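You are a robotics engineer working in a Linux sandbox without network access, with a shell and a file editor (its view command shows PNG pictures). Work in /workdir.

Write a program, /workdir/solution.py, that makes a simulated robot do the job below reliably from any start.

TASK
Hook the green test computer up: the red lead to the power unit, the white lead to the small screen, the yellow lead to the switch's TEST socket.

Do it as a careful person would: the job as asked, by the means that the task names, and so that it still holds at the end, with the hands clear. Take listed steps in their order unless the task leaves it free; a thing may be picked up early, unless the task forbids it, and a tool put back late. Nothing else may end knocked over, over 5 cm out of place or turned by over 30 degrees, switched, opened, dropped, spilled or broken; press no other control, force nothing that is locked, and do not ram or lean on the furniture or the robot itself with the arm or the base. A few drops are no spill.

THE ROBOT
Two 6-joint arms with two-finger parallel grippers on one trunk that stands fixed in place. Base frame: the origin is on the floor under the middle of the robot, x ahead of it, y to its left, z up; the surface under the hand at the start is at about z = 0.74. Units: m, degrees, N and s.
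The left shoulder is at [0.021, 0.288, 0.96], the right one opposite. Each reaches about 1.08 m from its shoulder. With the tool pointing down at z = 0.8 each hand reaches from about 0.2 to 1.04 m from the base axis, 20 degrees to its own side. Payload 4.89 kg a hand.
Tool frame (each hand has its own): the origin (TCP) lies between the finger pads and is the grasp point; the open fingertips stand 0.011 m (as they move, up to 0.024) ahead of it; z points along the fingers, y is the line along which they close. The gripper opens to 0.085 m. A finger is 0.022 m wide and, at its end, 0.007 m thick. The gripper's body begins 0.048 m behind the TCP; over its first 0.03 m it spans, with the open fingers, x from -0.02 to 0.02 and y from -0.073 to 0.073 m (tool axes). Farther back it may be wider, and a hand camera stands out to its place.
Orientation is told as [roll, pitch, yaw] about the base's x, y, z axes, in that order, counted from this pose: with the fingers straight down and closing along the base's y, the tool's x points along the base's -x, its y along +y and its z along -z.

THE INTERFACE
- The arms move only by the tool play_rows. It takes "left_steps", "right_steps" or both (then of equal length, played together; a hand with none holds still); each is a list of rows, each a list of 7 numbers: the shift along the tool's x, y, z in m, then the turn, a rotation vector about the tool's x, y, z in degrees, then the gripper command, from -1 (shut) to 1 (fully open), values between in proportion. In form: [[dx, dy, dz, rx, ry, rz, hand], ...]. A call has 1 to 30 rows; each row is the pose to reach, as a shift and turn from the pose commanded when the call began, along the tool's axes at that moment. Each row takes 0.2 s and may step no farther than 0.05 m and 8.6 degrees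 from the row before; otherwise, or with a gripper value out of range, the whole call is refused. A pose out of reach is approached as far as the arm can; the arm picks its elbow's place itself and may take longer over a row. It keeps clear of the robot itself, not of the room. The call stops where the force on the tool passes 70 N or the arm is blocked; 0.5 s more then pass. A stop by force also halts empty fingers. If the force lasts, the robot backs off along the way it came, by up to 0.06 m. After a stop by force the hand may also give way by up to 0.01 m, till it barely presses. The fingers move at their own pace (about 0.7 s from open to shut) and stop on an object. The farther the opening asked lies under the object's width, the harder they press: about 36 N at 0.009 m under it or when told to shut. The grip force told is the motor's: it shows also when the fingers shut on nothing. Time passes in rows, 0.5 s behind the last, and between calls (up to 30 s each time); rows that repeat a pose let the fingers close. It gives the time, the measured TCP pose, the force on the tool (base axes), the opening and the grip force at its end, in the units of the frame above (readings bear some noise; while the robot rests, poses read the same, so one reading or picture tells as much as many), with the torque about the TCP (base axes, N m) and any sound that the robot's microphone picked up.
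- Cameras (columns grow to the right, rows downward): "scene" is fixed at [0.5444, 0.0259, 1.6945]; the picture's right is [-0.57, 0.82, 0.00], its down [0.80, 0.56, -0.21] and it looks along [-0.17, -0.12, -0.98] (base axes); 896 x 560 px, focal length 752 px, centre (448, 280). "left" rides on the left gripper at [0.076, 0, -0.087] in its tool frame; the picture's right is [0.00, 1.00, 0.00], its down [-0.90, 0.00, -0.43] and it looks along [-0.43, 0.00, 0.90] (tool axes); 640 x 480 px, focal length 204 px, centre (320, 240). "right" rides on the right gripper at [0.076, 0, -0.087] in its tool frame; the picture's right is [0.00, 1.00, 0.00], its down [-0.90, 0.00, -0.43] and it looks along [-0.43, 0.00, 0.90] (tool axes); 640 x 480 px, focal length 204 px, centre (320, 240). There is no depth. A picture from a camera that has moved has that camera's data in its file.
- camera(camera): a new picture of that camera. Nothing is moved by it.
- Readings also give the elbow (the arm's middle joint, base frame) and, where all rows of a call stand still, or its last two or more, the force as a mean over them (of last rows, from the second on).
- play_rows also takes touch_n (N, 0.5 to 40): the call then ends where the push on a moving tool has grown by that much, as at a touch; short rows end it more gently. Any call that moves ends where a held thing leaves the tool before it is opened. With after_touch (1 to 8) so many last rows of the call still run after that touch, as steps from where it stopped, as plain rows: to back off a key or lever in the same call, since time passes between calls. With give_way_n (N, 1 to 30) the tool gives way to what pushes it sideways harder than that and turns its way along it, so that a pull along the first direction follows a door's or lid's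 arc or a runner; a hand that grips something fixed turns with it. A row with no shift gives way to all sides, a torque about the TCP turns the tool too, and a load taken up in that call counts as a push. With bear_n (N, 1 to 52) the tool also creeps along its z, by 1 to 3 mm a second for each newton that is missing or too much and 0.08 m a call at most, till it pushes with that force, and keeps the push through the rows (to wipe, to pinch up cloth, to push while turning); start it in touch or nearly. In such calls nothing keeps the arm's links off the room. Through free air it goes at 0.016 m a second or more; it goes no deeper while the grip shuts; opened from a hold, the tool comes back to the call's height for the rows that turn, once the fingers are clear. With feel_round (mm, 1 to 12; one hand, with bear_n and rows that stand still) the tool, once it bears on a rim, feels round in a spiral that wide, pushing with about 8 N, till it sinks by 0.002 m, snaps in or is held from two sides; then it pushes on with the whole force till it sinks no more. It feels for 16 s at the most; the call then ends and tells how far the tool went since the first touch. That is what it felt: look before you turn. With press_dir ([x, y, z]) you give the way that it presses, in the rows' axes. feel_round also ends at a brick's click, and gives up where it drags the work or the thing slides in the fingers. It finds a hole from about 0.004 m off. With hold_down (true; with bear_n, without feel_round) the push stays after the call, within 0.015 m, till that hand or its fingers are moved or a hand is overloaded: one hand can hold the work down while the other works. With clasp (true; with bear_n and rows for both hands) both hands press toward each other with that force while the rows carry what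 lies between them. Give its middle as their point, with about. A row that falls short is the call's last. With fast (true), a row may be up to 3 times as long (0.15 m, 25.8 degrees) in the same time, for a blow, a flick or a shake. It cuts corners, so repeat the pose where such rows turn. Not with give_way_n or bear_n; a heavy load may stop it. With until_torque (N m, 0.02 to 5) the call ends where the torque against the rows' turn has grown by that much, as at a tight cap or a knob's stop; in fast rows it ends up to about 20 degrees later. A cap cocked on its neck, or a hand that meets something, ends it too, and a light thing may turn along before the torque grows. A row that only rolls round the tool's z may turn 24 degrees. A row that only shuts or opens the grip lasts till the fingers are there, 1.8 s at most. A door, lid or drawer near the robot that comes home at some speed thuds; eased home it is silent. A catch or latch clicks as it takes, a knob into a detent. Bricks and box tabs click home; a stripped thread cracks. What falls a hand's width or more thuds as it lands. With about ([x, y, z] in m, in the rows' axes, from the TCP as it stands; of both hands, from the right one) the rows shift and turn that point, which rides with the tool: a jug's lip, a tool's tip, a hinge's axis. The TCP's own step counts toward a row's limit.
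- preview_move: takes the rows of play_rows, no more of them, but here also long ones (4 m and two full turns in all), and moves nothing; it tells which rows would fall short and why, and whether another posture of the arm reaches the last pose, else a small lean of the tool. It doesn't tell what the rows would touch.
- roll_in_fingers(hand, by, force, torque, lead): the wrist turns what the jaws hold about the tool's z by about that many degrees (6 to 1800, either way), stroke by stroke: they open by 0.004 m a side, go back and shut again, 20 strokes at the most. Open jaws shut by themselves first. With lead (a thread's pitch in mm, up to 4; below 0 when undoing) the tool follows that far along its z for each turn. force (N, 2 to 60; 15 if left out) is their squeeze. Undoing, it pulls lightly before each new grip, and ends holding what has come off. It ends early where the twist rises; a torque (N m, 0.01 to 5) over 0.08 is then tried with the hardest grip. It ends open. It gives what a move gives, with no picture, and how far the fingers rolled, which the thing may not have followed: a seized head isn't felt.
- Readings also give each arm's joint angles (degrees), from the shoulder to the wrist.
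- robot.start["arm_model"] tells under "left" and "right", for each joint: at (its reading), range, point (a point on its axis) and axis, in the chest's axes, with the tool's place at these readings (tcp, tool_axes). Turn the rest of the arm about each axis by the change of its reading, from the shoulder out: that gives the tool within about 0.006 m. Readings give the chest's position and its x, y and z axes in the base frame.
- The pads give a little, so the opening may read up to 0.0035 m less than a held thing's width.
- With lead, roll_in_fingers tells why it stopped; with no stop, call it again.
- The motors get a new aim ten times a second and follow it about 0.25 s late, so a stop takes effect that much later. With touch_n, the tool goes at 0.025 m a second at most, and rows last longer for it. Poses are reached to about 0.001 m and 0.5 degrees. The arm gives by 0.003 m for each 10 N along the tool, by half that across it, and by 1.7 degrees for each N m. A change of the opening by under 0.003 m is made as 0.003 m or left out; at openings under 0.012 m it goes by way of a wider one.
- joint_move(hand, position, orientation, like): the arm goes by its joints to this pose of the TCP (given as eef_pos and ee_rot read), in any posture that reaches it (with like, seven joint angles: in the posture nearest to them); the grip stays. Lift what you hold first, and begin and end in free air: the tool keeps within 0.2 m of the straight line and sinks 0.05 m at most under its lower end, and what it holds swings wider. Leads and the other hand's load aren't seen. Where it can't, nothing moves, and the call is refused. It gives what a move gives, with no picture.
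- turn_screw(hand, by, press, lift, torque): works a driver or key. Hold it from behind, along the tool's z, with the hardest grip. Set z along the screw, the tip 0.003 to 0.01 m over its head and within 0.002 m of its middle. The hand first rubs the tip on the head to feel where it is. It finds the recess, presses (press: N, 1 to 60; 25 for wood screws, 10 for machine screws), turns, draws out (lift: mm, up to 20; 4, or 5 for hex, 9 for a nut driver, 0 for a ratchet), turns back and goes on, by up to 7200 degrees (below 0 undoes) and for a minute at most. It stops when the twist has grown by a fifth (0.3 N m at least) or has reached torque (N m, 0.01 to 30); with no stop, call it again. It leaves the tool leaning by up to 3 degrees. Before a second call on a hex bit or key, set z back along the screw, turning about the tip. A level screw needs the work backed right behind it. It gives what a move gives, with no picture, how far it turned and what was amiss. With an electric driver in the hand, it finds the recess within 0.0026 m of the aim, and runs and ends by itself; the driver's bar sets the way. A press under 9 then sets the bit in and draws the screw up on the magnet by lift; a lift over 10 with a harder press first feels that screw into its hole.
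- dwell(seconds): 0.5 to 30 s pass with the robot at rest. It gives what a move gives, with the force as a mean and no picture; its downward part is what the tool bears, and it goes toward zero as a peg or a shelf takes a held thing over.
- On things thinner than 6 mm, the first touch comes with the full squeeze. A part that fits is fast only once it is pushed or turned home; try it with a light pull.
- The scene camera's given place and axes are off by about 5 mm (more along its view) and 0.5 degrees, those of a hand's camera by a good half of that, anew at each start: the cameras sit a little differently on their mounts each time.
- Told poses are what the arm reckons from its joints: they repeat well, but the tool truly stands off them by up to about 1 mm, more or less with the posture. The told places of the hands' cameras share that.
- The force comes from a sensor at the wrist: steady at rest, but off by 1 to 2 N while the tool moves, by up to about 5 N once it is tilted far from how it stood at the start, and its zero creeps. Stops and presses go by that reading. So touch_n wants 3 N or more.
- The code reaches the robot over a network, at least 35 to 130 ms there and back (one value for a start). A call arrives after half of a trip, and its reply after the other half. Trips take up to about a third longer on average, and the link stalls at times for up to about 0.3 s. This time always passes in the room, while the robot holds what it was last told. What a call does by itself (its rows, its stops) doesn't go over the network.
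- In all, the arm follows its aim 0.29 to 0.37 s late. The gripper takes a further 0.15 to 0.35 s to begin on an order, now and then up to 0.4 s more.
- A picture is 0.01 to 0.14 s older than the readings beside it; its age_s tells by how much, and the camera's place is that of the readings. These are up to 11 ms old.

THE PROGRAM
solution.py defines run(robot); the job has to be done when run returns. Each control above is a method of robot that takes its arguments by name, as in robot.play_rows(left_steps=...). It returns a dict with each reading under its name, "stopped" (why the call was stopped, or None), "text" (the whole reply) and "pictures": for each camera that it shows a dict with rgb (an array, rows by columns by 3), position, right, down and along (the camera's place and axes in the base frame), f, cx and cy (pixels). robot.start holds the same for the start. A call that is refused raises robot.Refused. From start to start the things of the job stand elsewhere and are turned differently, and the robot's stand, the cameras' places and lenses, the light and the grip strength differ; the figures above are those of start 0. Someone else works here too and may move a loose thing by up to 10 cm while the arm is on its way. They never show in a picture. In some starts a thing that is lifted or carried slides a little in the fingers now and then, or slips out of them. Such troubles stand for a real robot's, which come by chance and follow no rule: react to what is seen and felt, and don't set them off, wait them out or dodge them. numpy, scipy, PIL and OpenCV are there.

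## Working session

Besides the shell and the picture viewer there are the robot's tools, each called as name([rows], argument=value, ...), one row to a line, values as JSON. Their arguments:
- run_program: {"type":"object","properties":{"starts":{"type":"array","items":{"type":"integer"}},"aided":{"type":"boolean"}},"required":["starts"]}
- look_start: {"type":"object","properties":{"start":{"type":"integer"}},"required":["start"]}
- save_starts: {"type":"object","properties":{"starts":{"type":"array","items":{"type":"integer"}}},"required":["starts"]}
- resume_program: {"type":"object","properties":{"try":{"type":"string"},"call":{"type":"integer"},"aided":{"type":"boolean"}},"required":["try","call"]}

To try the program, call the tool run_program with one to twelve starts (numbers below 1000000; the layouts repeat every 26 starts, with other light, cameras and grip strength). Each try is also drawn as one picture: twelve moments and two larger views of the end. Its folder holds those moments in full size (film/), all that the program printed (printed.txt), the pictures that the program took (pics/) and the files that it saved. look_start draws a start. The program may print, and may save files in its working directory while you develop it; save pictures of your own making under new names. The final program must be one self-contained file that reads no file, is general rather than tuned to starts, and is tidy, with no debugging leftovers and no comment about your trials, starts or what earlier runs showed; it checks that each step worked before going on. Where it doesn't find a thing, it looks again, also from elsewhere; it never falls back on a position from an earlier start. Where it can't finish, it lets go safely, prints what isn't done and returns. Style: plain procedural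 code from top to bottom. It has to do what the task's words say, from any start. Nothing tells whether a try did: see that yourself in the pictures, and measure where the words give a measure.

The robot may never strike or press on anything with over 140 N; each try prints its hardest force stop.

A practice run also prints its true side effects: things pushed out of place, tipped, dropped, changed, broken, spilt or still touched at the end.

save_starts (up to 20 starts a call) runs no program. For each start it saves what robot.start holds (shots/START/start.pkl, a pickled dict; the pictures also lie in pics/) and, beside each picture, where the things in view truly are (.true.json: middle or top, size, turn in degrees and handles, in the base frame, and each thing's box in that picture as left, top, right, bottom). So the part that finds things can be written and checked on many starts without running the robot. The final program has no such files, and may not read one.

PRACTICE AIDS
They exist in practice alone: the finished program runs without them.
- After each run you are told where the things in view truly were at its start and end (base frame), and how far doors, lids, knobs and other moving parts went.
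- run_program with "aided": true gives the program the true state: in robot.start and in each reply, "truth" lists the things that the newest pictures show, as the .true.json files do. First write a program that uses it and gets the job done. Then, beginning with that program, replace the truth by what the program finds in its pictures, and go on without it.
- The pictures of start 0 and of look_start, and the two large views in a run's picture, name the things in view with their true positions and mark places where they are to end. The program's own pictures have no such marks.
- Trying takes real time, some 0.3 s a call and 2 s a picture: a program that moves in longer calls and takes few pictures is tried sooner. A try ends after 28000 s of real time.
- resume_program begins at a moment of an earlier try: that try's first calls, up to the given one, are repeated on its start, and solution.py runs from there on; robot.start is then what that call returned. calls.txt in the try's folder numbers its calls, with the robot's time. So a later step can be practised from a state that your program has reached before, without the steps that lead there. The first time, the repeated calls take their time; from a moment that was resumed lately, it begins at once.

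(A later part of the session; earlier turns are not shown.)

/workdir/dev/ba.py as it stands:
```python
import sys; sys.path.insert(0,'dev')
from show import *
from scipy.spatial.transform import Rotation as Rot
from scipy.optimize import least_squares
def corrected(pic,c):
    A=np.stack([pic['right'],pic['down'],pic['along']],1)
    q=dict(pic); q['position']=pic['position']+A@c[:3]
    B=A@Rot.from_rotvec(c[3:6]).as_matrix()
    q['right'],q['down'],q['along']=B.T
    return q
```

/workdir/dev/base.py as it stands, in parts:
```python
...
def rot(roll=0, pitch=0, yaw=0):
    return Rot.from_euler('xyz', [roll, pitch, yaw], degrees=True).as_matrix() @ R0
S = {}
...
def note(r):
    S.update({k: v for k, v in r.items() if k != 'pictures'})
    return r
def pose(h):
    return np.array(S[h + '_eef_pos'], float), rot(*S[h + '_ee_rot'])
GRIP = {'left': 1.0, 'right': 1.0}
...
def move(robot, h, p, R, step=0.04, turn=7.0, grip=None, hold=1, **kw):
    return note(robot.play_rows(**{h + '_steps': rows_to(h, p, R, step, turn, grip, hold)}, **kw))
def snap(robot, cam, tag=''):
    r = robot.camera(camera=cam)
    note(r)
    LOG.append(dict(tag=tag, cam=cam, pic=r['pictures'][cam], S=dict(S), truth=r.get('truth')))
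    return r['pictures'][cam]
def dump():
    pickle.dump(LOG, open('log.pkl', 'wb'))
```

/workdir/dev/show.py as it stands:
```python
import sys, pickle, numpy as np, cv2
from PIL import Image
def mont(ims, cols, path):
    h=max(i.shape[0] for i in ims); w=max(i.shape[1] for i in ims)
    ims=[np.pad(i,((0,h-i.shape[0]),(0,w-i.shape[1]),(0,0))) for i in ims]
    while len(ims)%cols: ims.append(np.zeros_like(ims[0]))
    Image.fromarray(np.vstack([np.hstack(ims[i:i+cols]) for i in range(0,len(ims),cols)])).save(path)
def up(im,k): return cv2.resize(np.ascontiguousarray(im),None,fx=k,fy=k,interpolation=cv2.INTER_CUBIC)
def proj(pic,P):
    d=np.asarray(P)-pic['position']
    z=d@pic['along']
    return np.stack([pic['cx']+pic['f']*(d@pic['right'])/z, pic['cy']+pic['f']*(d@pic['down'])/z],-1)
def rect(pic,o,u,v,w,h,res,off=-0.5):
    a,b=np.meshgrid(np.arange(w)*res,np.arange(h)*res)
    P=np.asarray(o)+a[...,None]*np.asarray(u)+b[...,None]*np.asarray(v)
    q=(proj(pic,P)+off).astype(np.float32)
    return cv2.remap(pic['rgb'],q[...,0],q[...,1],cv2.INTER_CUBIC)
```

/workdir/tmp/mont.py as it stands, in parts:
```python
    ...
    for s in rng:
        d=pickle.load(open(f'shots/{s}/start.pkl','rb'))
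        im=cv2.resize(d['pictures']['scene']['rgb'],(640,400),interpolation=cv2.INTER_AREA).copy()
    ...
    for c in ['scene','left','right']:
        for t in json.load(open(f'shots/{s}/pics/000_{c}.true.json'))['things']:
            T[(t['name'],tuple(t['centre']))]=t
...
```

View /workdir/tmp/a.png

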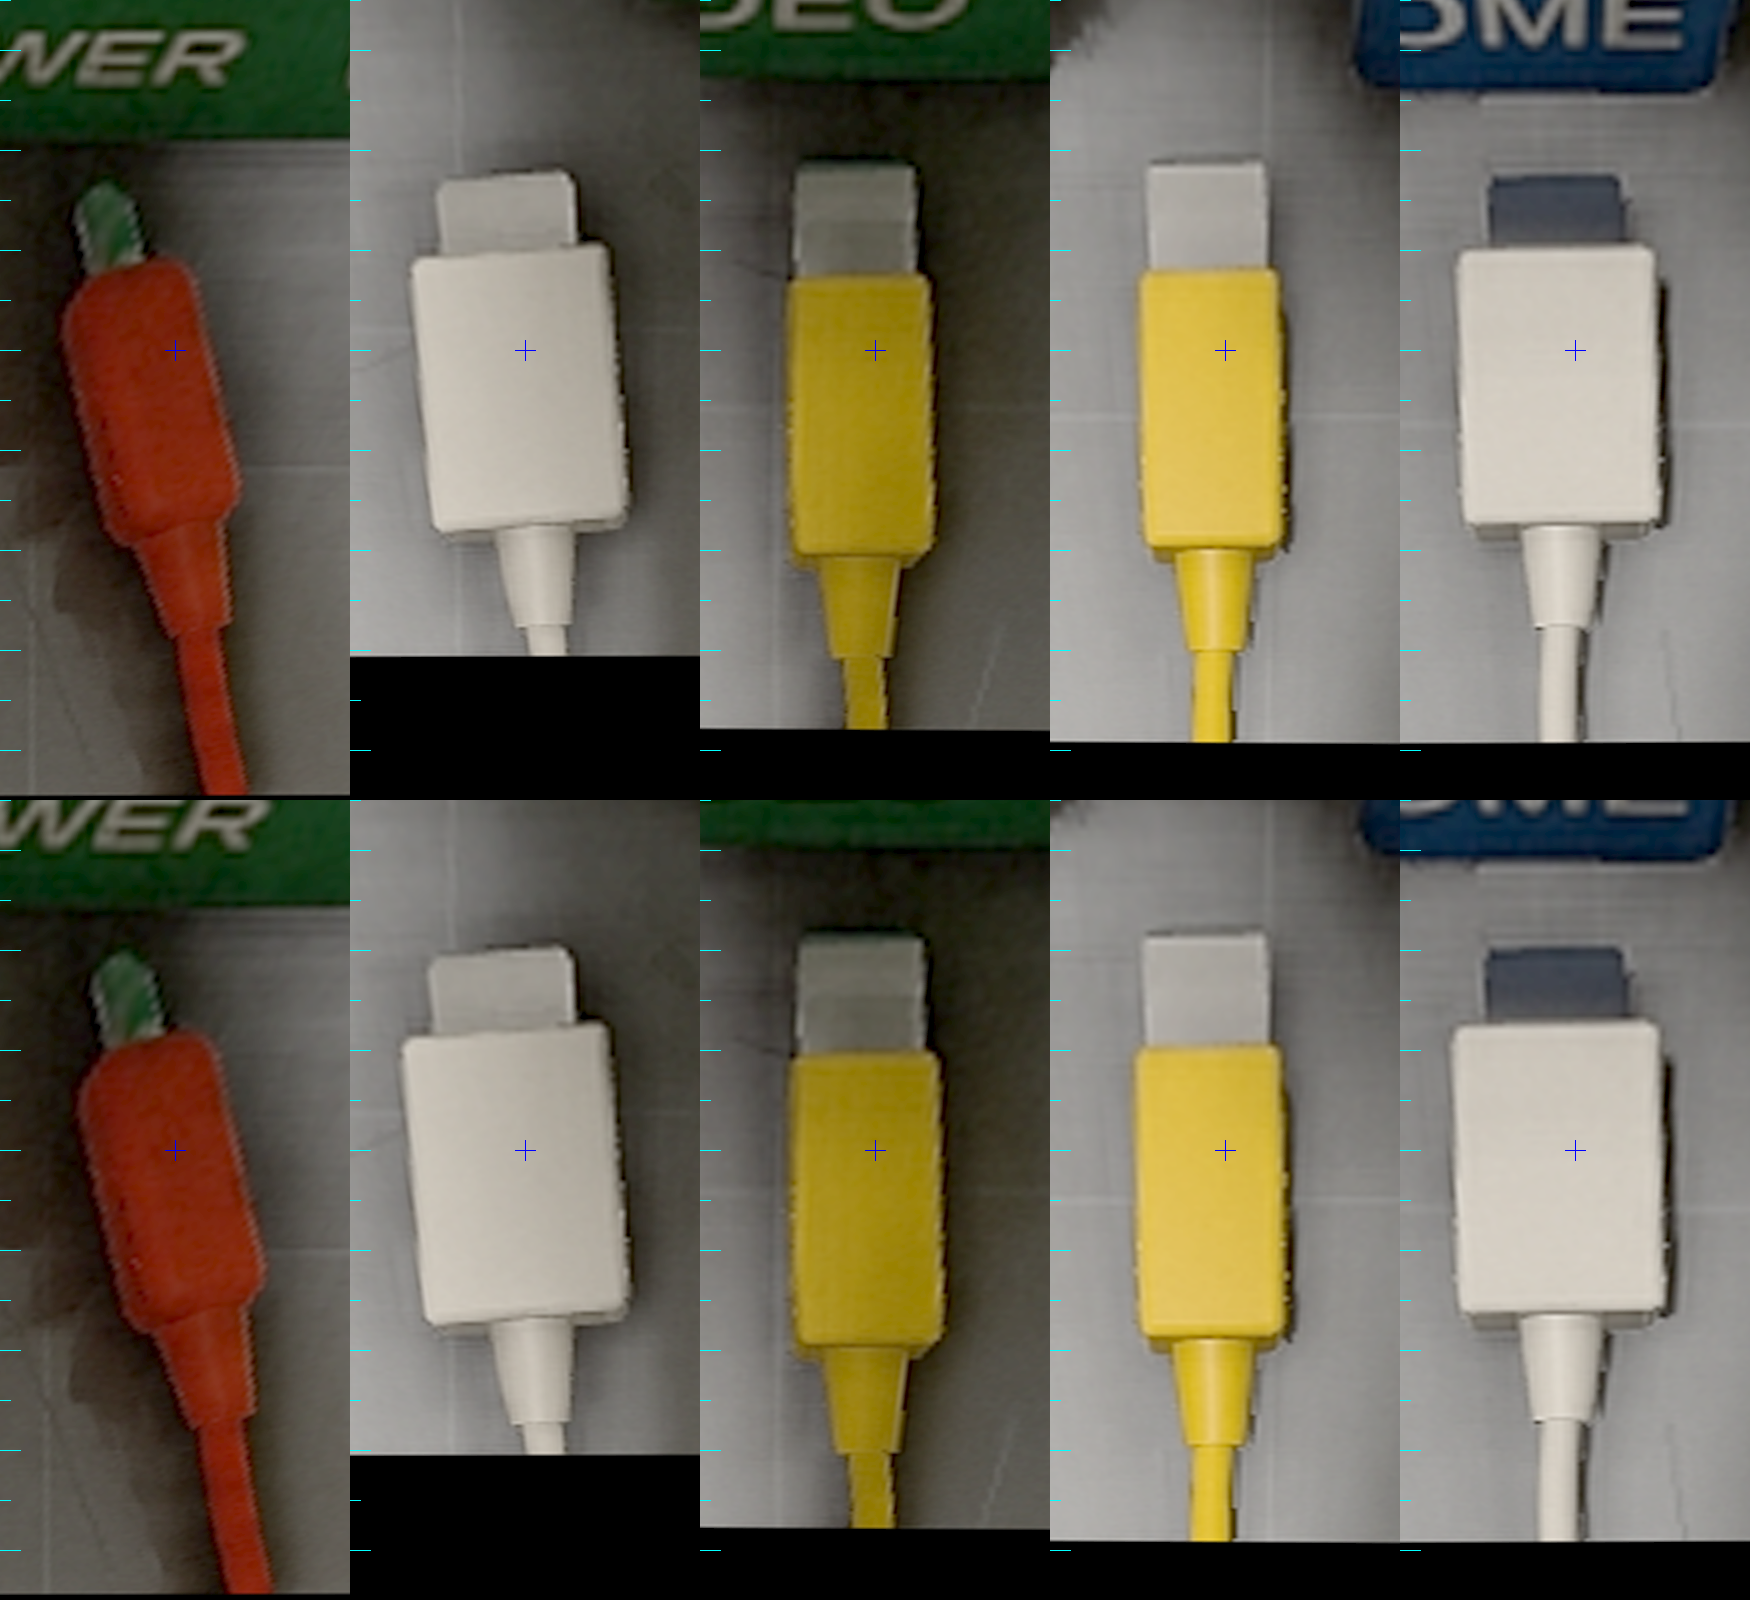

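```bash
cd /workdir; cat > dev/e2.py <<'E'
def st(tag, h='right'):
    print(tag, S[h+'_eef_pos'], S[h+'_ee_rot'], 'F', S[h+'_ft_force'], 'T', S[h+'_torque'], 'gap', S[h+'_finger_gap'], S[h+'_finger_force'], S['stopped'], [l for l in S['text'].split('\n') if not l.startswith(('left', 'right', 'chest', 'time'))])
def gc(w): return w / 0.085 * 2 - 1
def run(robot):
    note(robot.start)
    h = 'right'
    move(robot, 'left', [0.45, 0.35, 1.1], rot())
    for w in [0.04, 0.03, 0.02, 0.012]:
        move(robot, h, [0.47, -0.2, 0.775], rot(), grip=gc(w), hold=4)
        move(robot, h, [0.47, -0.2, 0.755], rot(), step=0.001, touch_n=4); st('touch')
    move(robot, h, [0.47, -0.2, 0.82], rot())
    for name, c, yaw, tip, w, hz, sy in [('red', (0.539, -0.025), 13, 0.010, 0.012, 0.006, 0.052), ('white', (0.525, 0.028), 5, 0.009, 0.02, 0.006, 0), ('yellow', (0.533, -0.073), 1, 0.013, 0.014, 0.0065, -0.052)]:
        a = np.array([np.cos(np.radians(yaw)), np.sin(np.radians(yaw)), 0])
        g = np.array([*c, 0.7655]) - a * (tip / 2 + 0.001)
        move(robot, h, g + [0, 0, 0.04], rot(0, 0, yaw), grip=gc(w + 0.016), hold=3); snap(robot, h, 'above')
        move(robot, h, g, rot(0, 0, yaw), step=0.01); st('down'); snap(robot, h, 'down')
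        move(robot, h, g, rot(0, 0, yaw), grip=-1, hold=4); st('shut'); snap(robot, h, 'shut')
        zg = S[h + '_eef_pos'][2]
        move(robot, h, g + [0, 0, 0.03], rot(0, 0, yaw), step=0.01); st('lift'); snap(robot, h, 'lift')
        xs = 0.5653 - 0.015
        t = np.array([xs - tip - 0.006, -0.0615 + sy, 0.7755 + zg - 0.74 - hz])
        move(robot, h, t, rot(), step=0.01); move(robot, h, t, rot()); st('pre'); snap(robot, h, 'pre'); snap(robot, 'scene')
        for k in range(14):
            note(robot.play_rows(right_steps=[[-0.0008, 0, 0, 0, 0, 0, -1], [-0.0016, 0, 0, 0, 0, 0, -1], [-0.0016, 0, 0, 0, 0, 0, -1], [-0.0016, 0, 0, 0, 0, 0, -1]]))
            st('  in')
            if abs(S[h + '_ft_force'][0]) > 26: break
        snap(robot, h, 'in')
        note(robot.play_rows(right_steps=[[0, 0, 0, 0, 0, 0, gc(w + 0.012)]] * 4)); GRIP[h] = gc(w + 0.012); st('open')
        snap(robot, h, 'open')
        p, R = pose(h)
        move(robot, h, p + [0, 0, 0.04], R, step=0.01); snap(robot, h, 'up')
    dump()
E
cat dev/base.py dev/e2.py > solution.py
```

```text
(no output)
```

run_program(starts=[0], aided=true)

```text
start 0: the program ran to its end; ended at 129 s after 97 calls; force stops 1, the hardest at 70 N; side effects: none; picture: runs/005_start0/film.png
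truly, at the start (base frame, m): red lead middle [0.446, 0.004, 0.743]; red plug middle [0.519, 0.073, 0.746], turned -75.0 degrees; red plug middle [0.539, -0.025, 0.746], turned -77.0 degrees; white lead middle [0.421, -0.122, 0.743]; white plug middle [0.525, 0.028, 0.746], turned -85.0 degrees; white plug middle [0.535, -0.261, 0.746], turned -89.0 degrees; yellow lead middle [0.456, -0.117, 0.743]; yellow plug middle [0.533, -0.073, 0.746], turned -89.0 degrees; yellow plug middle [0.534, -0.159, 0.746], turned -89.0 degrees; pencil middle [0.685, 0.255, 0.744], turned 8.0 degrees; red tray middle [0.47, 0.285, 0.753], turned -90.0 degrees; parts bin middle [0.69, 0.4, 0.802], turned -90.0 degrees
truly, at the end (base frame, m): red lead middle [0.505, -0.099, 0.744]; red plug middle [0.501, -0.007, 0.746], turned -28.0 degrees; red plug middle [0.558, -0.029, 0.746], turned -3.0 degrees; white lead middle [0.498, -0.19, 0.765]; white plug middle [0.645, -0.221, 0.801], turned -119.0 degrees; white plug middle [0.534, -0.263, 0.746], turned -67.0 degrees; yellow lead middle [0.461, -0.145, 0.743]; yellow plug middle [0.541, -0.116, 0.75], turned -97.0 degrees; yellow plug middle [0.533, -0.16, 0.746], turned -68.0 degrees; red tray middle [0.47, 0.285, 0.753], turned -90.0 degrees; battery unit case middle [0.465, 0.46, 0.765], turned -90.0 degrees; yellow clamp bar middle [0.36, 0.35, 0.745], turned -88.0 degrees; blue battery middle [0.362, 0.505, 0.749], turned -2.0 degrees; pencil middle [0.685, 0.255, 0.744], turned 8.0 degrees; parts bin middle [0.69, 0.4, 0.802], turned -90.0 degrees; insulating tape middle [0.595, 0.54, 0.749], turned -90.0 degrees
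.3, 0.0] F [-11.1, 0.4, 1.0] T [-0.04, 0.13, -0.02] gap 0.02 35.6 None ['heard: snap']
  in [0.5494, -0.0615, 0.7958] [0.0, 0.5, 0.0] F [-16.0, 0.1, 2.3] T [-0.05, 0.18, -0.06] gap 0.02 35.9 None []
  in [0.5495, -0.0615, 0.7959] [0.0, 0.6, 0.0] F [-19.7, 0.4, 3.2] T [-0.03, 0.24, -0.05] gap 0.02 35.5 None []
  in [0.5496, -0.0615, 0.7959] [-0.1, 0.9, 0.0] F [-25.5, -0.6, 4.7] T [-0.06, 0.28, -0.05] gap 0.02 35.1 None []
open [0.5496, -0.0615, 0.7959] [-0.1, 0.8, 0.0] F [-0.1, 0.2, -0.3] T [-0.03, 0.01, 0.01] gap 0.0321 0.0 None []
down [0.525, -0.0726, 0.765] [-0.2, 0.1, 1.0] F [-0.6, 0.0, 0.6] T [0.01, 0.01, 0.02] gap 0.0289 0.1 None ['stops so far: 1, the hardest at 70 N']
shut [0.5244, -0.0725, 0.7661] [-0.2, 0.0, 1.1] F [-3.4, 3.0, 2.5] T [0.01, -0.05, 0.06] gap 0.014 35.2 None ['stops so far: 1, the hardest at 70 N']
lift [0.5217, -0.074, 0.7938] [0.6, 0.3, 1.5] F [-14.3, 0.8, 0.7] T [0.12, 0.19, 0.19] gap 0.014 35.4 None ['stops so far: 1, the hardest at 70 N']
pre [0.5321, -0.1139, 0.7957] [-0.2, 0.0, -0.1] F [-6.8, 0.0, -0.8] T [-0.1, 0.15, 0.28] gap 0.014 35.8 None ['stops so far: 1, the hardest at 70 N']
  in [0.533, -0.1148, 0.7956] [-0.2, 0.0, -0.1] F [-7.7, -1.8, -0.6] T [-0.09, 0.15, 0.29] gap 0.014 36.0 None ['stops so far: 1, the hardest at 70 N']
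  in [0.5346, -0.1157, 0.7957] [-0.3, 0.1, 0.0] F [-9.3, -4.1, -0.2] T [-0.04, 0.16, 0.32] gap 0.014 35.6 None ['stops so far: 1, the hardest at 70 N']
  in [0.5361, -0.1155, 0.796] [-0.3, 0.1, 0.0] F [-9.0, -4.3, -0.4] T [-0.08, 0.11, 0.31] gap 0.014 36.4 None ['stops so far: 1, the hardest at 70 N']
  in [0.5366, -0.116, 0.7962] [-0.4, 0.2, 0.0] F [-12.7, -7.2, 0.3] T [-0.09, 0.16, 0.32] gap 0.014 35.5 None ['stops so far: 1, the hardest at 70 N']
  in [0.5367, -0.1159, 0.7962] [-0.4, 0.4, -0.1] F [-16.0, -7.7, 1.4] T [-0.12, 0.24, 0.3] gap 0.014 36.1 None ['stops so far: 1, the hardest at 70 N']
  in [0.5368, -0.1159, 0.7963] [-0.4, 0.6, -0.1] F [-19.7, -7.1, 2.2] T [-0.11, 0.28, 0.28] gap 0.014 35.8 None ['stops so far: 1, the hardest at 70 N']
  in [0.5368, -0.1159, 0.7963] [-0.4, 0.7, -0.1] F [-23.7, -6.7, 2.8] T [-0.11, 0.3, 0.26] gap 0.014 35.9 None ['stops so far: 1, the hardest at 70 N']
  in [0.5369, -0.1159, 0.7964] [-0.4, 1.0, -0.1] F [-30.1, -8.2, 4.4] T [-0.11, 0.37, 0.24] gap 0.014 35.4 None ['stops so far: 1, the hardest at 70 N']
open [0.5329, -0.1169, 0.7936] [-0.8, 1.8, 1.2] F [-7.8, -2.6, -1.1] T [-0.09, 0.1, 0.28] gap 0.0259 0.1 None ['stops so far: 1, the hardest at 70 N']
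```

```bash
cd /workdir; head -42 runs/005_start0/printed.txt | cut -c1-220; python3 -c "
import sys; sys.path.insert(0,'dev')
from show import *
L=pickle.load(open('runs/005_start0/log.pkl','rb'))
print([(i,l['tag']) for i,l in enumerate(L)])
def g(im): return (255*(im/255.)**0.6).astype(np.uint8)
mont([up(g(L[i]['pic']['rgb'][140:340,220:420][::-1,::-1]),2.4) for i in [1,3,4,6,10,12,13,15,19,21,22,24]],4,'tmp/a.png')
"
```

```text
touch [0.4704, -0.2002, 0.7625] [0.0, 0.1, 0.0] F [0.3, 0.1, 0.5] T [0.0, 0.04, 0.03] gap 0.0405 0.1 stopped in row 16 (right hand): the force on the tool changed by as much as was asked; the commanded pose now lies on t
touch [0.4697, -0.2, 0.7635] [0.0, -0.4, 0.0] F [-0.1, 0.0, 0.1] T [-0.01, -0.02, 0.02] gap 0.0305 0.0 stopped in row 15 (right hand): the force on the tool changed by as much as was asked; the commanded pose now lies on
touch [0.47, -0.1998, 0.7644] [0.1, 0.3, 0.0] F [0.5, 0.2, -0.4] T [-0.04, 0.06, 0.03] gap 0.0205 0.1 stopped in row 14 (right hand): the force on the tool changed by as much as was asked; the commanded pose now lies on 
touch [0.4702, -0.1998, 0.7643] [-0.3, 0.0, 0.0] F [0.3, 0.1, 0.1] T [0.0, 0.03, 0.01] gap 0.0116 0.1 stopped in row 14 (right hand): the force on the tool changed by as much as was asked; the commanded pose now lies on 
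down [0.5333, -0.0263, 0.7654] [0.3, 0.2, 13.0] F [0.0, -0.1, 0.6] T [-0.01, 0.0, 0.02] gap 0.0284 0.1 None []
shut [0.5333, -0.0262, 0.7655] [-0.2, 0.0, 13.0] F [0.2, -0.2, 0.2] T [0.0, 0.02, 0.02] gap 0.0119 35.8 None []
lift [0.5324, -0.0263, 0.7958] [-0.2, 0.0, 13.0] F [-0.1, 0.1, -0.6] T [-0.01, 0.01, -0.01] gap 0.0119 35.9 None []
pre [0.5341, -0.01, 0.7949] [-0.1, -0.3, 0.1] F [0.5, -0.1, -0.4] T [-0.01, 0.07, 0.02] gap 0.0119 36.0 None []
  in [0.5358, -0.0095, 0.7945] [-0.1, -0.3, 0.1] F [0.0, 0.1, -0.3] T [-0.03, 0.0, 0.02] gap 0.0119 36.0 None []
  in [0.5374, -0.0099, 0.7949] [-0.1, -0.3, 0.1] F [-0.3, 0.0, -0.6] T [-0.02, -0.05, 0.01] gap 0.0119 35.7 None []
  in [0.5394, -0.0099, 0.7948] [-0.1, -0.3, 0.1] F [0.2, -0.1, -0.4] T [-0.01, 0.03, 0.02] gap 0.0119 35.9 None []
  in [0.5405, -0.01, 0.7955] [-0.1, -0.2, 0.1] F [-2.3, -0.1, 0.9] T [-0.01, 0.01, 0.02] gap 0.0119 35.7 None []
  in [0.5412, -0.0101, 0.7954] [-0.1, -0.1, 0.1] F [-3.3, 0.5, 0.2] T [-0.02, 0.07, 0.03] gap 0.0119 36.2 None []
  in [0.5424, -0.0098, 0.7956] [-0.2, 0.0, 0.1] F [-5.8, -0.9, 0.8] T [-0.07, 0.07, -0.02] gap 0.0119 36.1 None []
  in [0.5437, -0.0098, 0.7955] [-0.2, 0.1, 0.1] F [-7.8, -0.7, 1.1] T [-0.08, 0.13, -0.01] gap 0.0119 35.4 None []
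  in [0.5442, -0.0098, 0.7955] [-0.2, 0.2, 0.1] F [-9.8, -0.7, 1.7] T [-0.1, 0.18, -0.01] gap 0.0119 35.6 None []
  in [0.5445, -0.0099, 0.7956] [-0.3, 0.3, 0.0] F [-12.4, -2.6, 2.1] T [-0.09, 0.17, -0.05] gap 0.0119 35.7 None []
  in [0.5456, -0.0098, 0.7959] [-0.3, 0.5, 0.0] F [-15.7, -2.6, 2.7] T [-0.07, 0.24, -0.05] gap 0.0119 35.7 None []
  in [0.5493, -0.0097, 0.7954] [-0.2, 0.2, 0.1] F [-8.9, -0.8, 1.3] T [-0.11, 0.17, -0.02] gap 0.0119 35.9 None ['heard: snap']
  in [0.5494, -0.0097, 0.7955] [-0.3, 0.3, 0.0] F [-13.4, -2.6, 2.4] T [-0.1, 0.14, -0.05] gap 0.0119 36.1 None []
  in [0.5494, -0.0097, 0.7955] [-0.3, 0.4, 0.1] F [-16.9, -2.5, 3.1] T [-0.1, 0.22, -0.05] gap 0.0119 35.7 None []
  in [0.5495, -0.0097, 0.7956] [-0.3, 0.6, 0.1] F [-21.0, -2.0, 4.0] T [-0.13, 0.22, -0.06] gap 0.0119 36.0 None []
open [0.5494, -0.0097, 0.7955] [-0.3, 0.5, 0.1] F [0.0, 0.2, 0.0] T [-0.05, -0.01, 0.0] gap 0.024 0.1 None []
down [0.5194, 0.0278, 0.7659] [0.1, -0.3, 4.8] F [0.1, 0.3, -0.5] T [-0.04, 0.03, 0.03] gap 0.0359 0.1 None []
shut [0.5194, 0.0278, 0.7659] [-0.1, 0.2, 5.3] F [-0.3, 0.0, -0.3] T [0.0, -0.04, 0.02] gap 0.02 35.4 None []
lift [0.5193, 0.0276, 0.7947] [-0.1, 0.1, 4.8] F [0.4, -0.3, -0.6] T [0.04, 0.06, -0.01] gap 0.02 35.8 None []
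pre [0.5358, -0.0614, 0.7962] [0.0, -0.2, 0.0] F [0.0, 0.5, -0.2] T [-0.08, 0.02, 0.0] gap 0.02 36.4 None []
  in [0.537, -0.0616, 0.796] [0.0, -0.2, 0.0] F [-0.1, -0.3, -0.1] T [0.04, 0.0, 0.0] gap 0.02 36.0 None []
  in [0.5384, -0.0619, 0.7958] [0.0, -0.2, 0.0] F [0.0, -0.3, 0.2] T [0.04, 0.01, 0.01] gap 0.02 35.8 None []
  in [0.5398, -0.0623, 0.7959] [0.0, -0.2, 0.0] F [0.0, -0.3, 0.1] T [0.02, 0.02, 0.01] gap 0.02 35.7 None []
  in [0.5413, -0.0618, 0.7957] [0.0, -0.1, 0.0] F [-2.3, 0.7, 0.0] T [0.01, 0.06, 0.03] gap 0.02 35.7 None []
  in [0.542, -0.0617, 0.7956] [0.0, 0.0, 0.0] F [-4.3, -0.7, 1.0] T [-0.02, 0.09, 0.0] gap 0.02 36.2 None []
  in [0.5429, -0.0618, 0.7958] [-0.1, 0.1, 0.0] F [-6.1, -0.8, 1.4] T [0.0, 0.13, 0.0] gap 0.02 36.1 None []
  in [0.5436, -0.0618, 0.7958] [0.0, 0.2, 0.0] F [-7.4, -0.4, 1.5] T [0.02, 0.15, 0.01] gap 0.02 35.6 None []
  in [0.5441, -0.0622, 0.796] [0.0, 0.3, 0.0] F [-10.1, -0.6, 1.8] T [0.02, 0.18, 0.01] gap 0.02 35.7 None []
  in [0.5452, -0.0616, 0.7958] [0.0, 0.4, 0.1] F [-13.7, -0.2, 2.6] T [0.01, 0.22, 0.02] gap 0.02 35.9 None []
  in [0.5457, -0.0615, 0.7959] [-0.1, 0.6, 0.0] F [-16.1, -1.9, 2.8] T [-0.03, 0.27, -0.02] gap 0.02 35.7 None []
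  in [0.5493, -0.0616, 0.7958] [0.0, 0.3, 0.0] F [-11.1, 0.4, 1.0] T [-0.04, 0.13, -0.02] gap 0.02 35.6 None ['heard: snap']
  in [0.5494, -0.0615, 0.7958] [0.0, 0.5, 0.0] F [-16.0, 0.1, 2.3] T [-0.05, 0.18, -0.06] gap 0.02 35.9 None []
  in [0.5495, -0.0615, 0.7959] [0.0, 0.6, 0.0] F [-19.7, 0.4, 3.2] T [-0.03, 0.24, -0.05] gap 0.02 35.5 None []
  in [0.5496, -0.0615, 0.7959] [-0.1, 0.9, 0.0] F [-25.5, -0.6, 4.7] T [-0.06, 0.28, -0.05] gap 0.02 35.1 None []
open [0.5496, -0.0615, 0.7959] [-0.1, 0.8, 0.0] F [-0.1, 0.2, -0.3] T [-0.03, 0.01, 0.01] gap 0.0321 0.0 None []
[(0, 'above'), (1, 'down'), (2, 'shut'), (3, 'lift'), (4, 'pre'), (5, ''), (6, 'in'), (7, 'open'), (8, 'up'), (9, 'above'), (10, 'down'), (11, 'shut'), (12, 'lift'), (13, 'pre'), (14, ''), (15, 'in'), (16, 'open'), (17, 'up'), (18, 'above'), (19, 'down'), (20, 'shut'), (21, 'lift'), (22, 'pre'), (23, ''), (24, 'in'), (25, 'open'), (26, 'up')]
```

View /workdir/runs/005_start0/film.png

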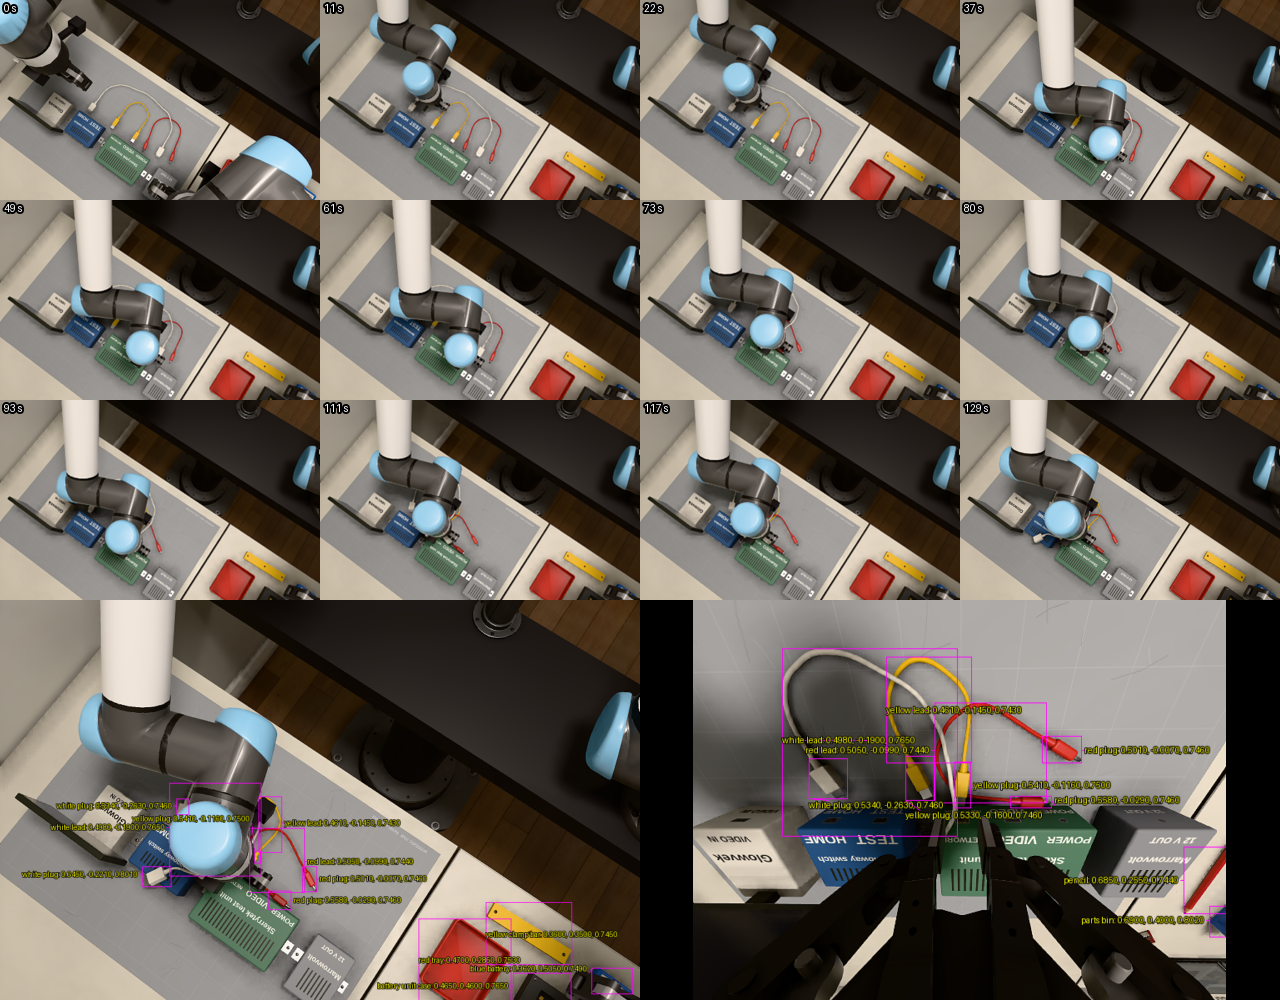

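```bash
cd /workdir; python3 -c "
import sys; sys.path.insert(0,'dev')
from show import *
L=pickle.load(open('runs/005_start0/log.pkl','rb'))
def g(im): return (255*(im/255.)**0.6).astype(np.uint8)
ims=[]
for i in [1,3,4,6,8,9,10,12,13,15,17,18,19,20,21,22]:
    im=up(g(L[i]['pic']['rgb'][110:340,170:470][::-1,::-1]),1.6)
    cv2.putText(im,str(i)+L[i]['tag'],(5,25),0,0.8,(255,255,0),2); ims.append(im)
mont(ims,4,'tmp/a.png')
"
```

```text
(no output)
```

View /workdir/tmp/a.png

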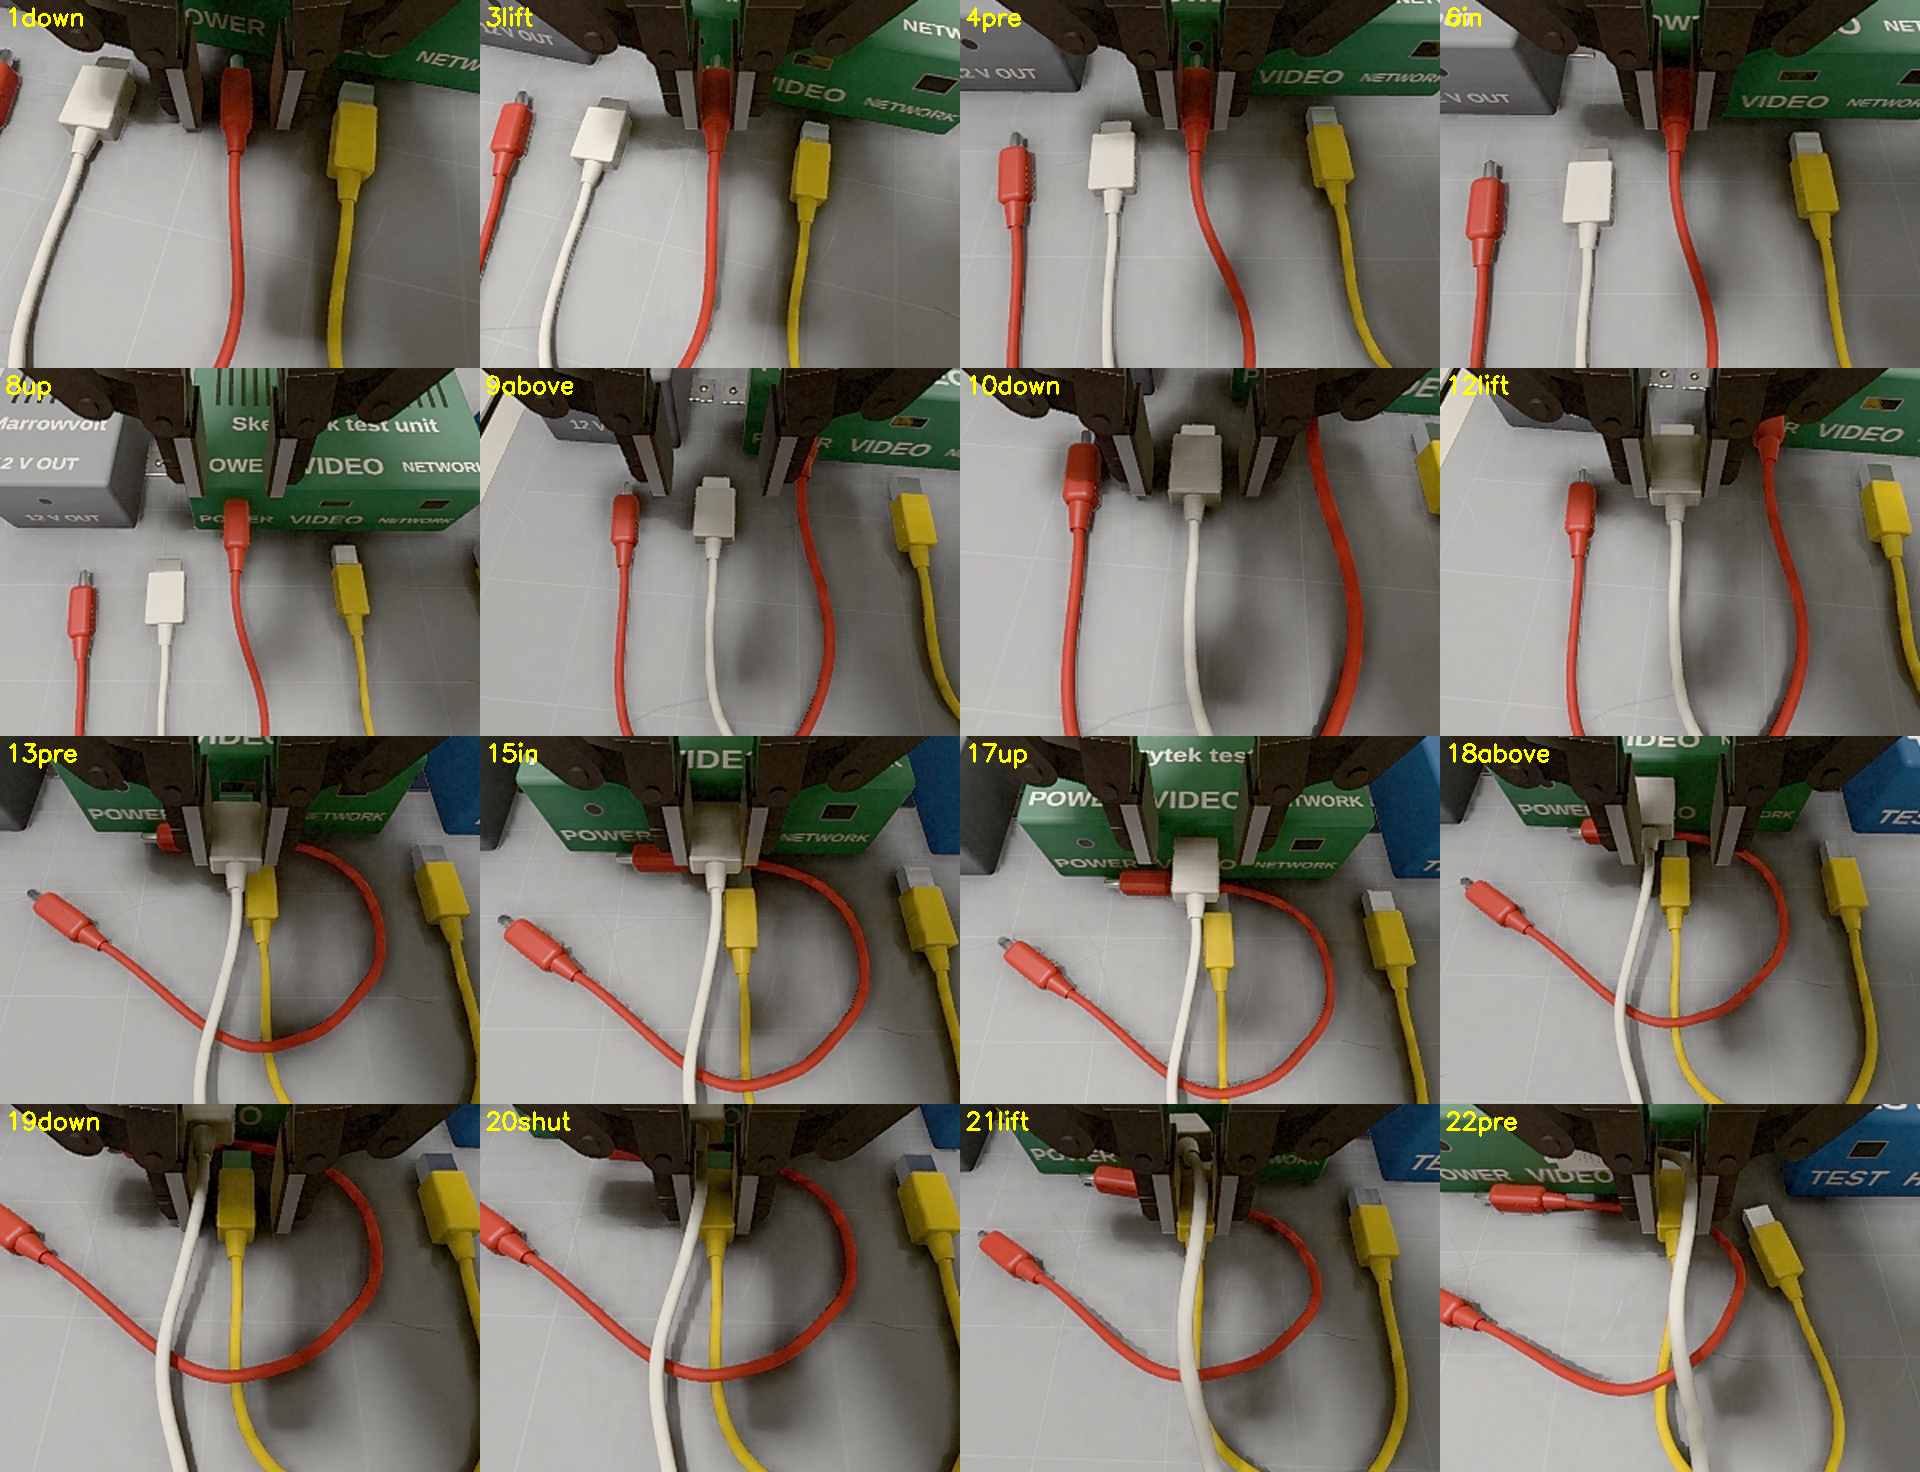

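```bash
cd /workdir; cat > dev/t.py <<'E'
from ba import *
import json
from scipy.optimize import minimize
out={}
ims=[]
for s in range(26):
    d=pickle.load(open(f'shots/{s}/start.pkl','rb'))
    pic=d['pictures']['scene']
    hsv=cv2.cvtColor(pic['rgb'],cv2.COLOR_RGB2HSV)
    m=((hsv[...,0]>45)&(hsv[...,0]<88)&(hsv[...,1]>60)&(hsv[...,2]>25)).astype(np.uint8)
    m=cv2.morphologyEx(m,cv2.MORPH_CLOSE,np.ones((7,7)))
    n,lab,st,ce=cv2.connectedComponentsWithStats(m); k=1+np.argmax(st[1:,4]); m=(lab==k)
    r=pic['along']+pic['right']*(ce[k][0]-pic['cx'])/pic['f']+pic['down']*(ce[k][1]-pic['cy'])/pic['f']
    P=pic['position']+r*(0.772-pic['position'][2])/r[2]
    def cost(x):
        C=np.array([[x[0]+a,x[1]+b,z] for a in (0,0.1) for b in (-0.077,0.077) for z in (0.74,0.79)])
        h=cv2.convexHull((proj(pic,C)*16).astype(np.int32)); q=np.zeros(m.shape,np.uint8); cv2.fillConvexPoly(q,h,255,cv2.LINE_AA,4)
        q=q/255.
        return -(q*m).sum()+0.3*(q*~m).sum()
    x=minimize(cost,[P[0]-0.05,P[1]],method='Nelder-Mead',options=dict(initial_simplex=np.array([P[0]-0.05,P[1]])+[[0,0],[.01,0],[0,.01]],xatol=2e-4,fatol=1)).x
    out[s]=x
    T={}
    for c in ['scene','left','right']:
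        for t in json.load(open(f'shots/{s}/pics/000_{c}.true.json'))['things']:
            if 'plug' in t['name']: T[(t['name'],tuple(t['centre']))]=t
    print(s,np.round(x,3),'reach',[int(1000*min(np.hypot(x[0]-0.016-0.06,x[1]+o-0.42),np.hypot(x[0]-0.016-0.06,x[1]+o+0.42))) for o in (.152,.052,0,-.052,-.138,-.288)],[(n[0][0],int(1000*(n[1][0]-x[0])),int(1000*(n[1][1]-x[1])),T[n]['yaw']+90) for n in T])
    best=min(['left','right'],key=lambda c:abs(d['pictures'][c]['position'][1]-x[1]+0.08)) if pic['position'][2]<1.5 else 'scene'
    im=rect(d['pictures']['scene'],[x[0]+0.02,x[1]+0.24,0.746],[0,-1,0],[-1,0,0],480,280,0.00125)
    cv2.putText(im,str(s),(5,25),0,0.9,(255,255,0),2)
    ims.append(im)
pickle.dump(out,open('tmp/bench.pkl','wb'))
mont(ims,4,'tmp/a.png')
E
python3 dev/t.py
```

```text
0 [ 0.569 -0.076] reach [601, 632, 601, 573, 534, 496] [('r', -50, 148, 15.0), ('r', -30, 50, 13.0), ('w', -44, 103, 5.0), ('w', -34, -185, 1.0), ('y', -36, 2, 1.0), ('y', -35, -83, 1.0)]
1 [ 0.817 -0.066] reach [812, 844, 820, 799, 771, 743] [('r', -77, 177, 7.0), ('r', -65, 78, 7.0), ('w', -65, -13, -2.0), ('w', -76, -301, -2.0), ('y', -129, 29, -11.0), ('y', -146, -54, -12.0)]
2 [ 0.815 -0.137] reach [842, 811, 791, 774, 753, 739] [('r', -61, 143, 21.0), ('r', -25, 50, 21.0), ('w', -119, 130, -17.0), ('w', -201, -146, -16.0), ('y', -62, -69, -17.0), ('y', -87, -151, -17.0)]
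3 [ 0.776 -0.063] reach [773, 810, 785, 763, 733, 703] [('r', -37, 125, 5.0), ('r', -29, 25, 5.0), ('w', -99, 98, -21.0), ('w', -202, -171, -21.0), ('y', -85, -27, 22.0), ('y', -53, -107, 22.0)]
4 [ 0.553 -0.055] reach [575, 633, 600, 570, 527, 482] [('r', -28, 77, 8.0), ('r', -14, -21, 8.0), ('w', -90, 106, -20.0), ('w', -190, -164, -20.0), ('y', -27, -118, 6.0), ('y', -18, -203, 6.0)]
5 [ 0.87  -0.064] reach [861, 892, 870, 850, 823, 797] [('r', -96, 125, 26.0), ('r', -52, 35, 26.0), ('w', -108, 21, 4.0), ('w', -86, -265, 4.0), ('y', -71, -36, -11.0), ('y', -87, -120, -11.0)]
6 [ 0.777 -0.075] reach [780, 805, 781, 759, 730, 703] [('r', -70, 137, -26.0), ('r', -115, 47, -26.0), ('w', -92, 4, -10.0), ('w', -141, -279, -10.0), ('y', -39, -70, -25.0), ('y', -76, -148, -25.0)]
7 [ 0.876 -0.108] reach [883, 878, 858, 840, 818, 800] [('r', -85, 134, 20.0), ('r', -51, 40, 20.0), ('w', -205, 27, 17.0), ('w', -118, -247, 17.0), ('y', -38, -118, -8.0), ('y', -50, -203, -8.0)]
8 [ 0.871 -0.067] reach [862, 892, 869, 850, 823, 797] [('r', -37, 162, -20.0), ('r', -71, 68, -22.0), ('w', -145, 79, 11.0), ('w', -85, -201, 12.0), ('y', -42, -69, -29.0), ('y', -84, -144, -29.0)]
9 [ 0.829 -0.142] reach [857, 822, 802, 786, 765, 752] [('r', -93, 190, -33.0), ('r', -148, 106, -33.0), ('w', -65, 10, -4.0), ('w', -85, -276, -4.0), ('y', -35, -48, -31.0), ('y', -79, -121, -31.0)]
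10 [ 0.812 -0.068] reach [808, 839, 815, 794, 766, 738] [('r', -128, 164, 30.0), ('r', -77, 54, 16.0), ('w', -56, 91, -39.0), ('w', -206, -150, -45.0), ('y', -13, -76, -22.0), ('y', -46, -155, -22.0)]
11 [ 0.879 -0.063] reach [868, 901, 878, 859, 832, 806] [('r', -92, 144, 20.0), ('r', -60, 50, 19.0), ('w', -40, 95, -15.0), ('w', -96, -184, -21.0), ('y', -64, -23, 15.0), ('y', -41, -106, 15.0)]
12 [ 0.872 -0.064] reach [863, 894, 872, 852, 825, 799] [('r', -167, 117, 26.0), ('r', -123, 27, 26.0), ('w', -66, -17, 3.0), ('w', -59, -303, 0.0), ('y', -80, -74, -2.0), ('y', -87, -159, -2.0)]
13 [ 0.86  -0.059] reach [849, 886, 863, 842, 815, 787] [('r', -61, 160, -3.0), ('r', -67, 61, -3.0), ('w', -69, 8, -19.0), ('w', -164, -263, -19.0), ('y', -72, -84, -15.0), ('y', -95, -167, -15.0)]
14 [ 0.832 -0.169] reach [857, 814, 796, 781, 764, 757] [('r', -93, 156, -11.0), ('r', -112, 57, -11.0), ('w', -110, -3, 3.0), ('w', -96, -291, 3.0), ('y', -83, -49, 4.0), ('y', -77, -135, 4.0)]
15 [ 0.857 -0.126] reach [874, 853, 834, 817, 795, 780] [('r', -96, 143, -9.0), ('r', -111, 43, -9.0), ('w', -41, 103, -2.0), ('w', -53, -184, -2.0), ('y', -51, 48, -14.0), ('y', -72, -35, -14.0)]
16 [ 0.858 -0.06 ] reach [848, 883, 860, 840, 813, 785] [('r', -79, 153, -17.0), ('r', -108, 58, -17.0), ('w', -37, 87, 5.0), ('w', -24, -199, 3.0), ('y', -85, -76, 1.0), ('y', -85, -162, 0.0)]
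17 [ 0.871 -0.065] reach [861, 893, 870, 850, 824, 797] [('r', -87, 128, 26.0), ('r', -43, 38, 26.0), ('w', -17, -85, 11.0), ('w', 36, -368, 11.0), ('y', -104, 28, 19.0), ('y', -76, -53, 19.0)]
18 [ 0.775 -0.16 ] reach [811, 765, 745, 729, 709, 699] [('r', -121, 114, -23.0), ('r', -161, 23, -23.0), ('w', -91, -2, 8.0), ('w', -49, -287, 8.0), ('y', -86, -44, 13.0), ('y', -66, -127, 13.0)]
19 [ 0.866 -0.105] reach [873, 871, 850, 832, 809, 790] [('r', -110, 156, 10.0), ('r', -93, 58, 10.0), ('w', -93, 7, -10.0), ('w', -140, -276, -9.0), ('y', -65, -99, -10.0), ('y', -80, -184, -10.0)]
20 [ 0.862 -0.071] reach [856, 882, 860, 840, 814, 788] [('r', -88, 157, 5.0), ('r', -79, 57, 5.0), ('w', -27, 106, -17.0), ('w', -112, -168, -17.0), ('y', -58, -29, 23.0), ('y', -24, -109, 23.0)]
21 [ 0.867 -0.058] reach [855, 892, 870, 849, 822, 794] [('r', -61, 168, -13.0), ('r', -83, 71, -13.0), ('w', -132, -11, 12.0), ('w', -70, -292, 12.0), ('y', -117, -61, 22.0), ('y', -85, -140, 22.0)]
22 [ 0.802 -0.054] reach [794, 838, 813, 791, 761, 730] [('r', -20, 146, -16.0), ('r', -48, 50, -16.0), ('w', -96, -2, 18.0), ('w', -7, -276, 18.0), ('y', -50, -94, 18.0), ('y', -23, -176, 18.0)]
23 [ 0.766 -0.053] reach [760, 807, 781, 758, 727, 694] [('r', -73, 154, 15.0), ('r', -47, 57, 15.0), ('w', -86, -1, -7.0), ('w', -123, -286, -7.0), ('y', -92, -48, -22.0), ('y', -123, -128, -22.0)]
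24 [ 0.666 -0.064] reach [677, 717, 689, 663, 628, 593] [('r', -148, 138, 23.0), ('r', -110, 45, 23.0), ('w', -18, 100, -23.0), ('w', -129, -164, -23.0), ('y', -23, -9, -5.0), ('y', -30, -95, -5.0)]
25 [ 0.861 -0.062] reach [851, 885, 862, 842, 815, 788] [('r', -100, 137, 9.0), ('r', -84, 38, 9.0), ('w', -82, -2, -18.0), ('w', -170, -276, -18.0), ('y', -101, -81, 31.0), ('y', -56, -155, 31.0)]
```

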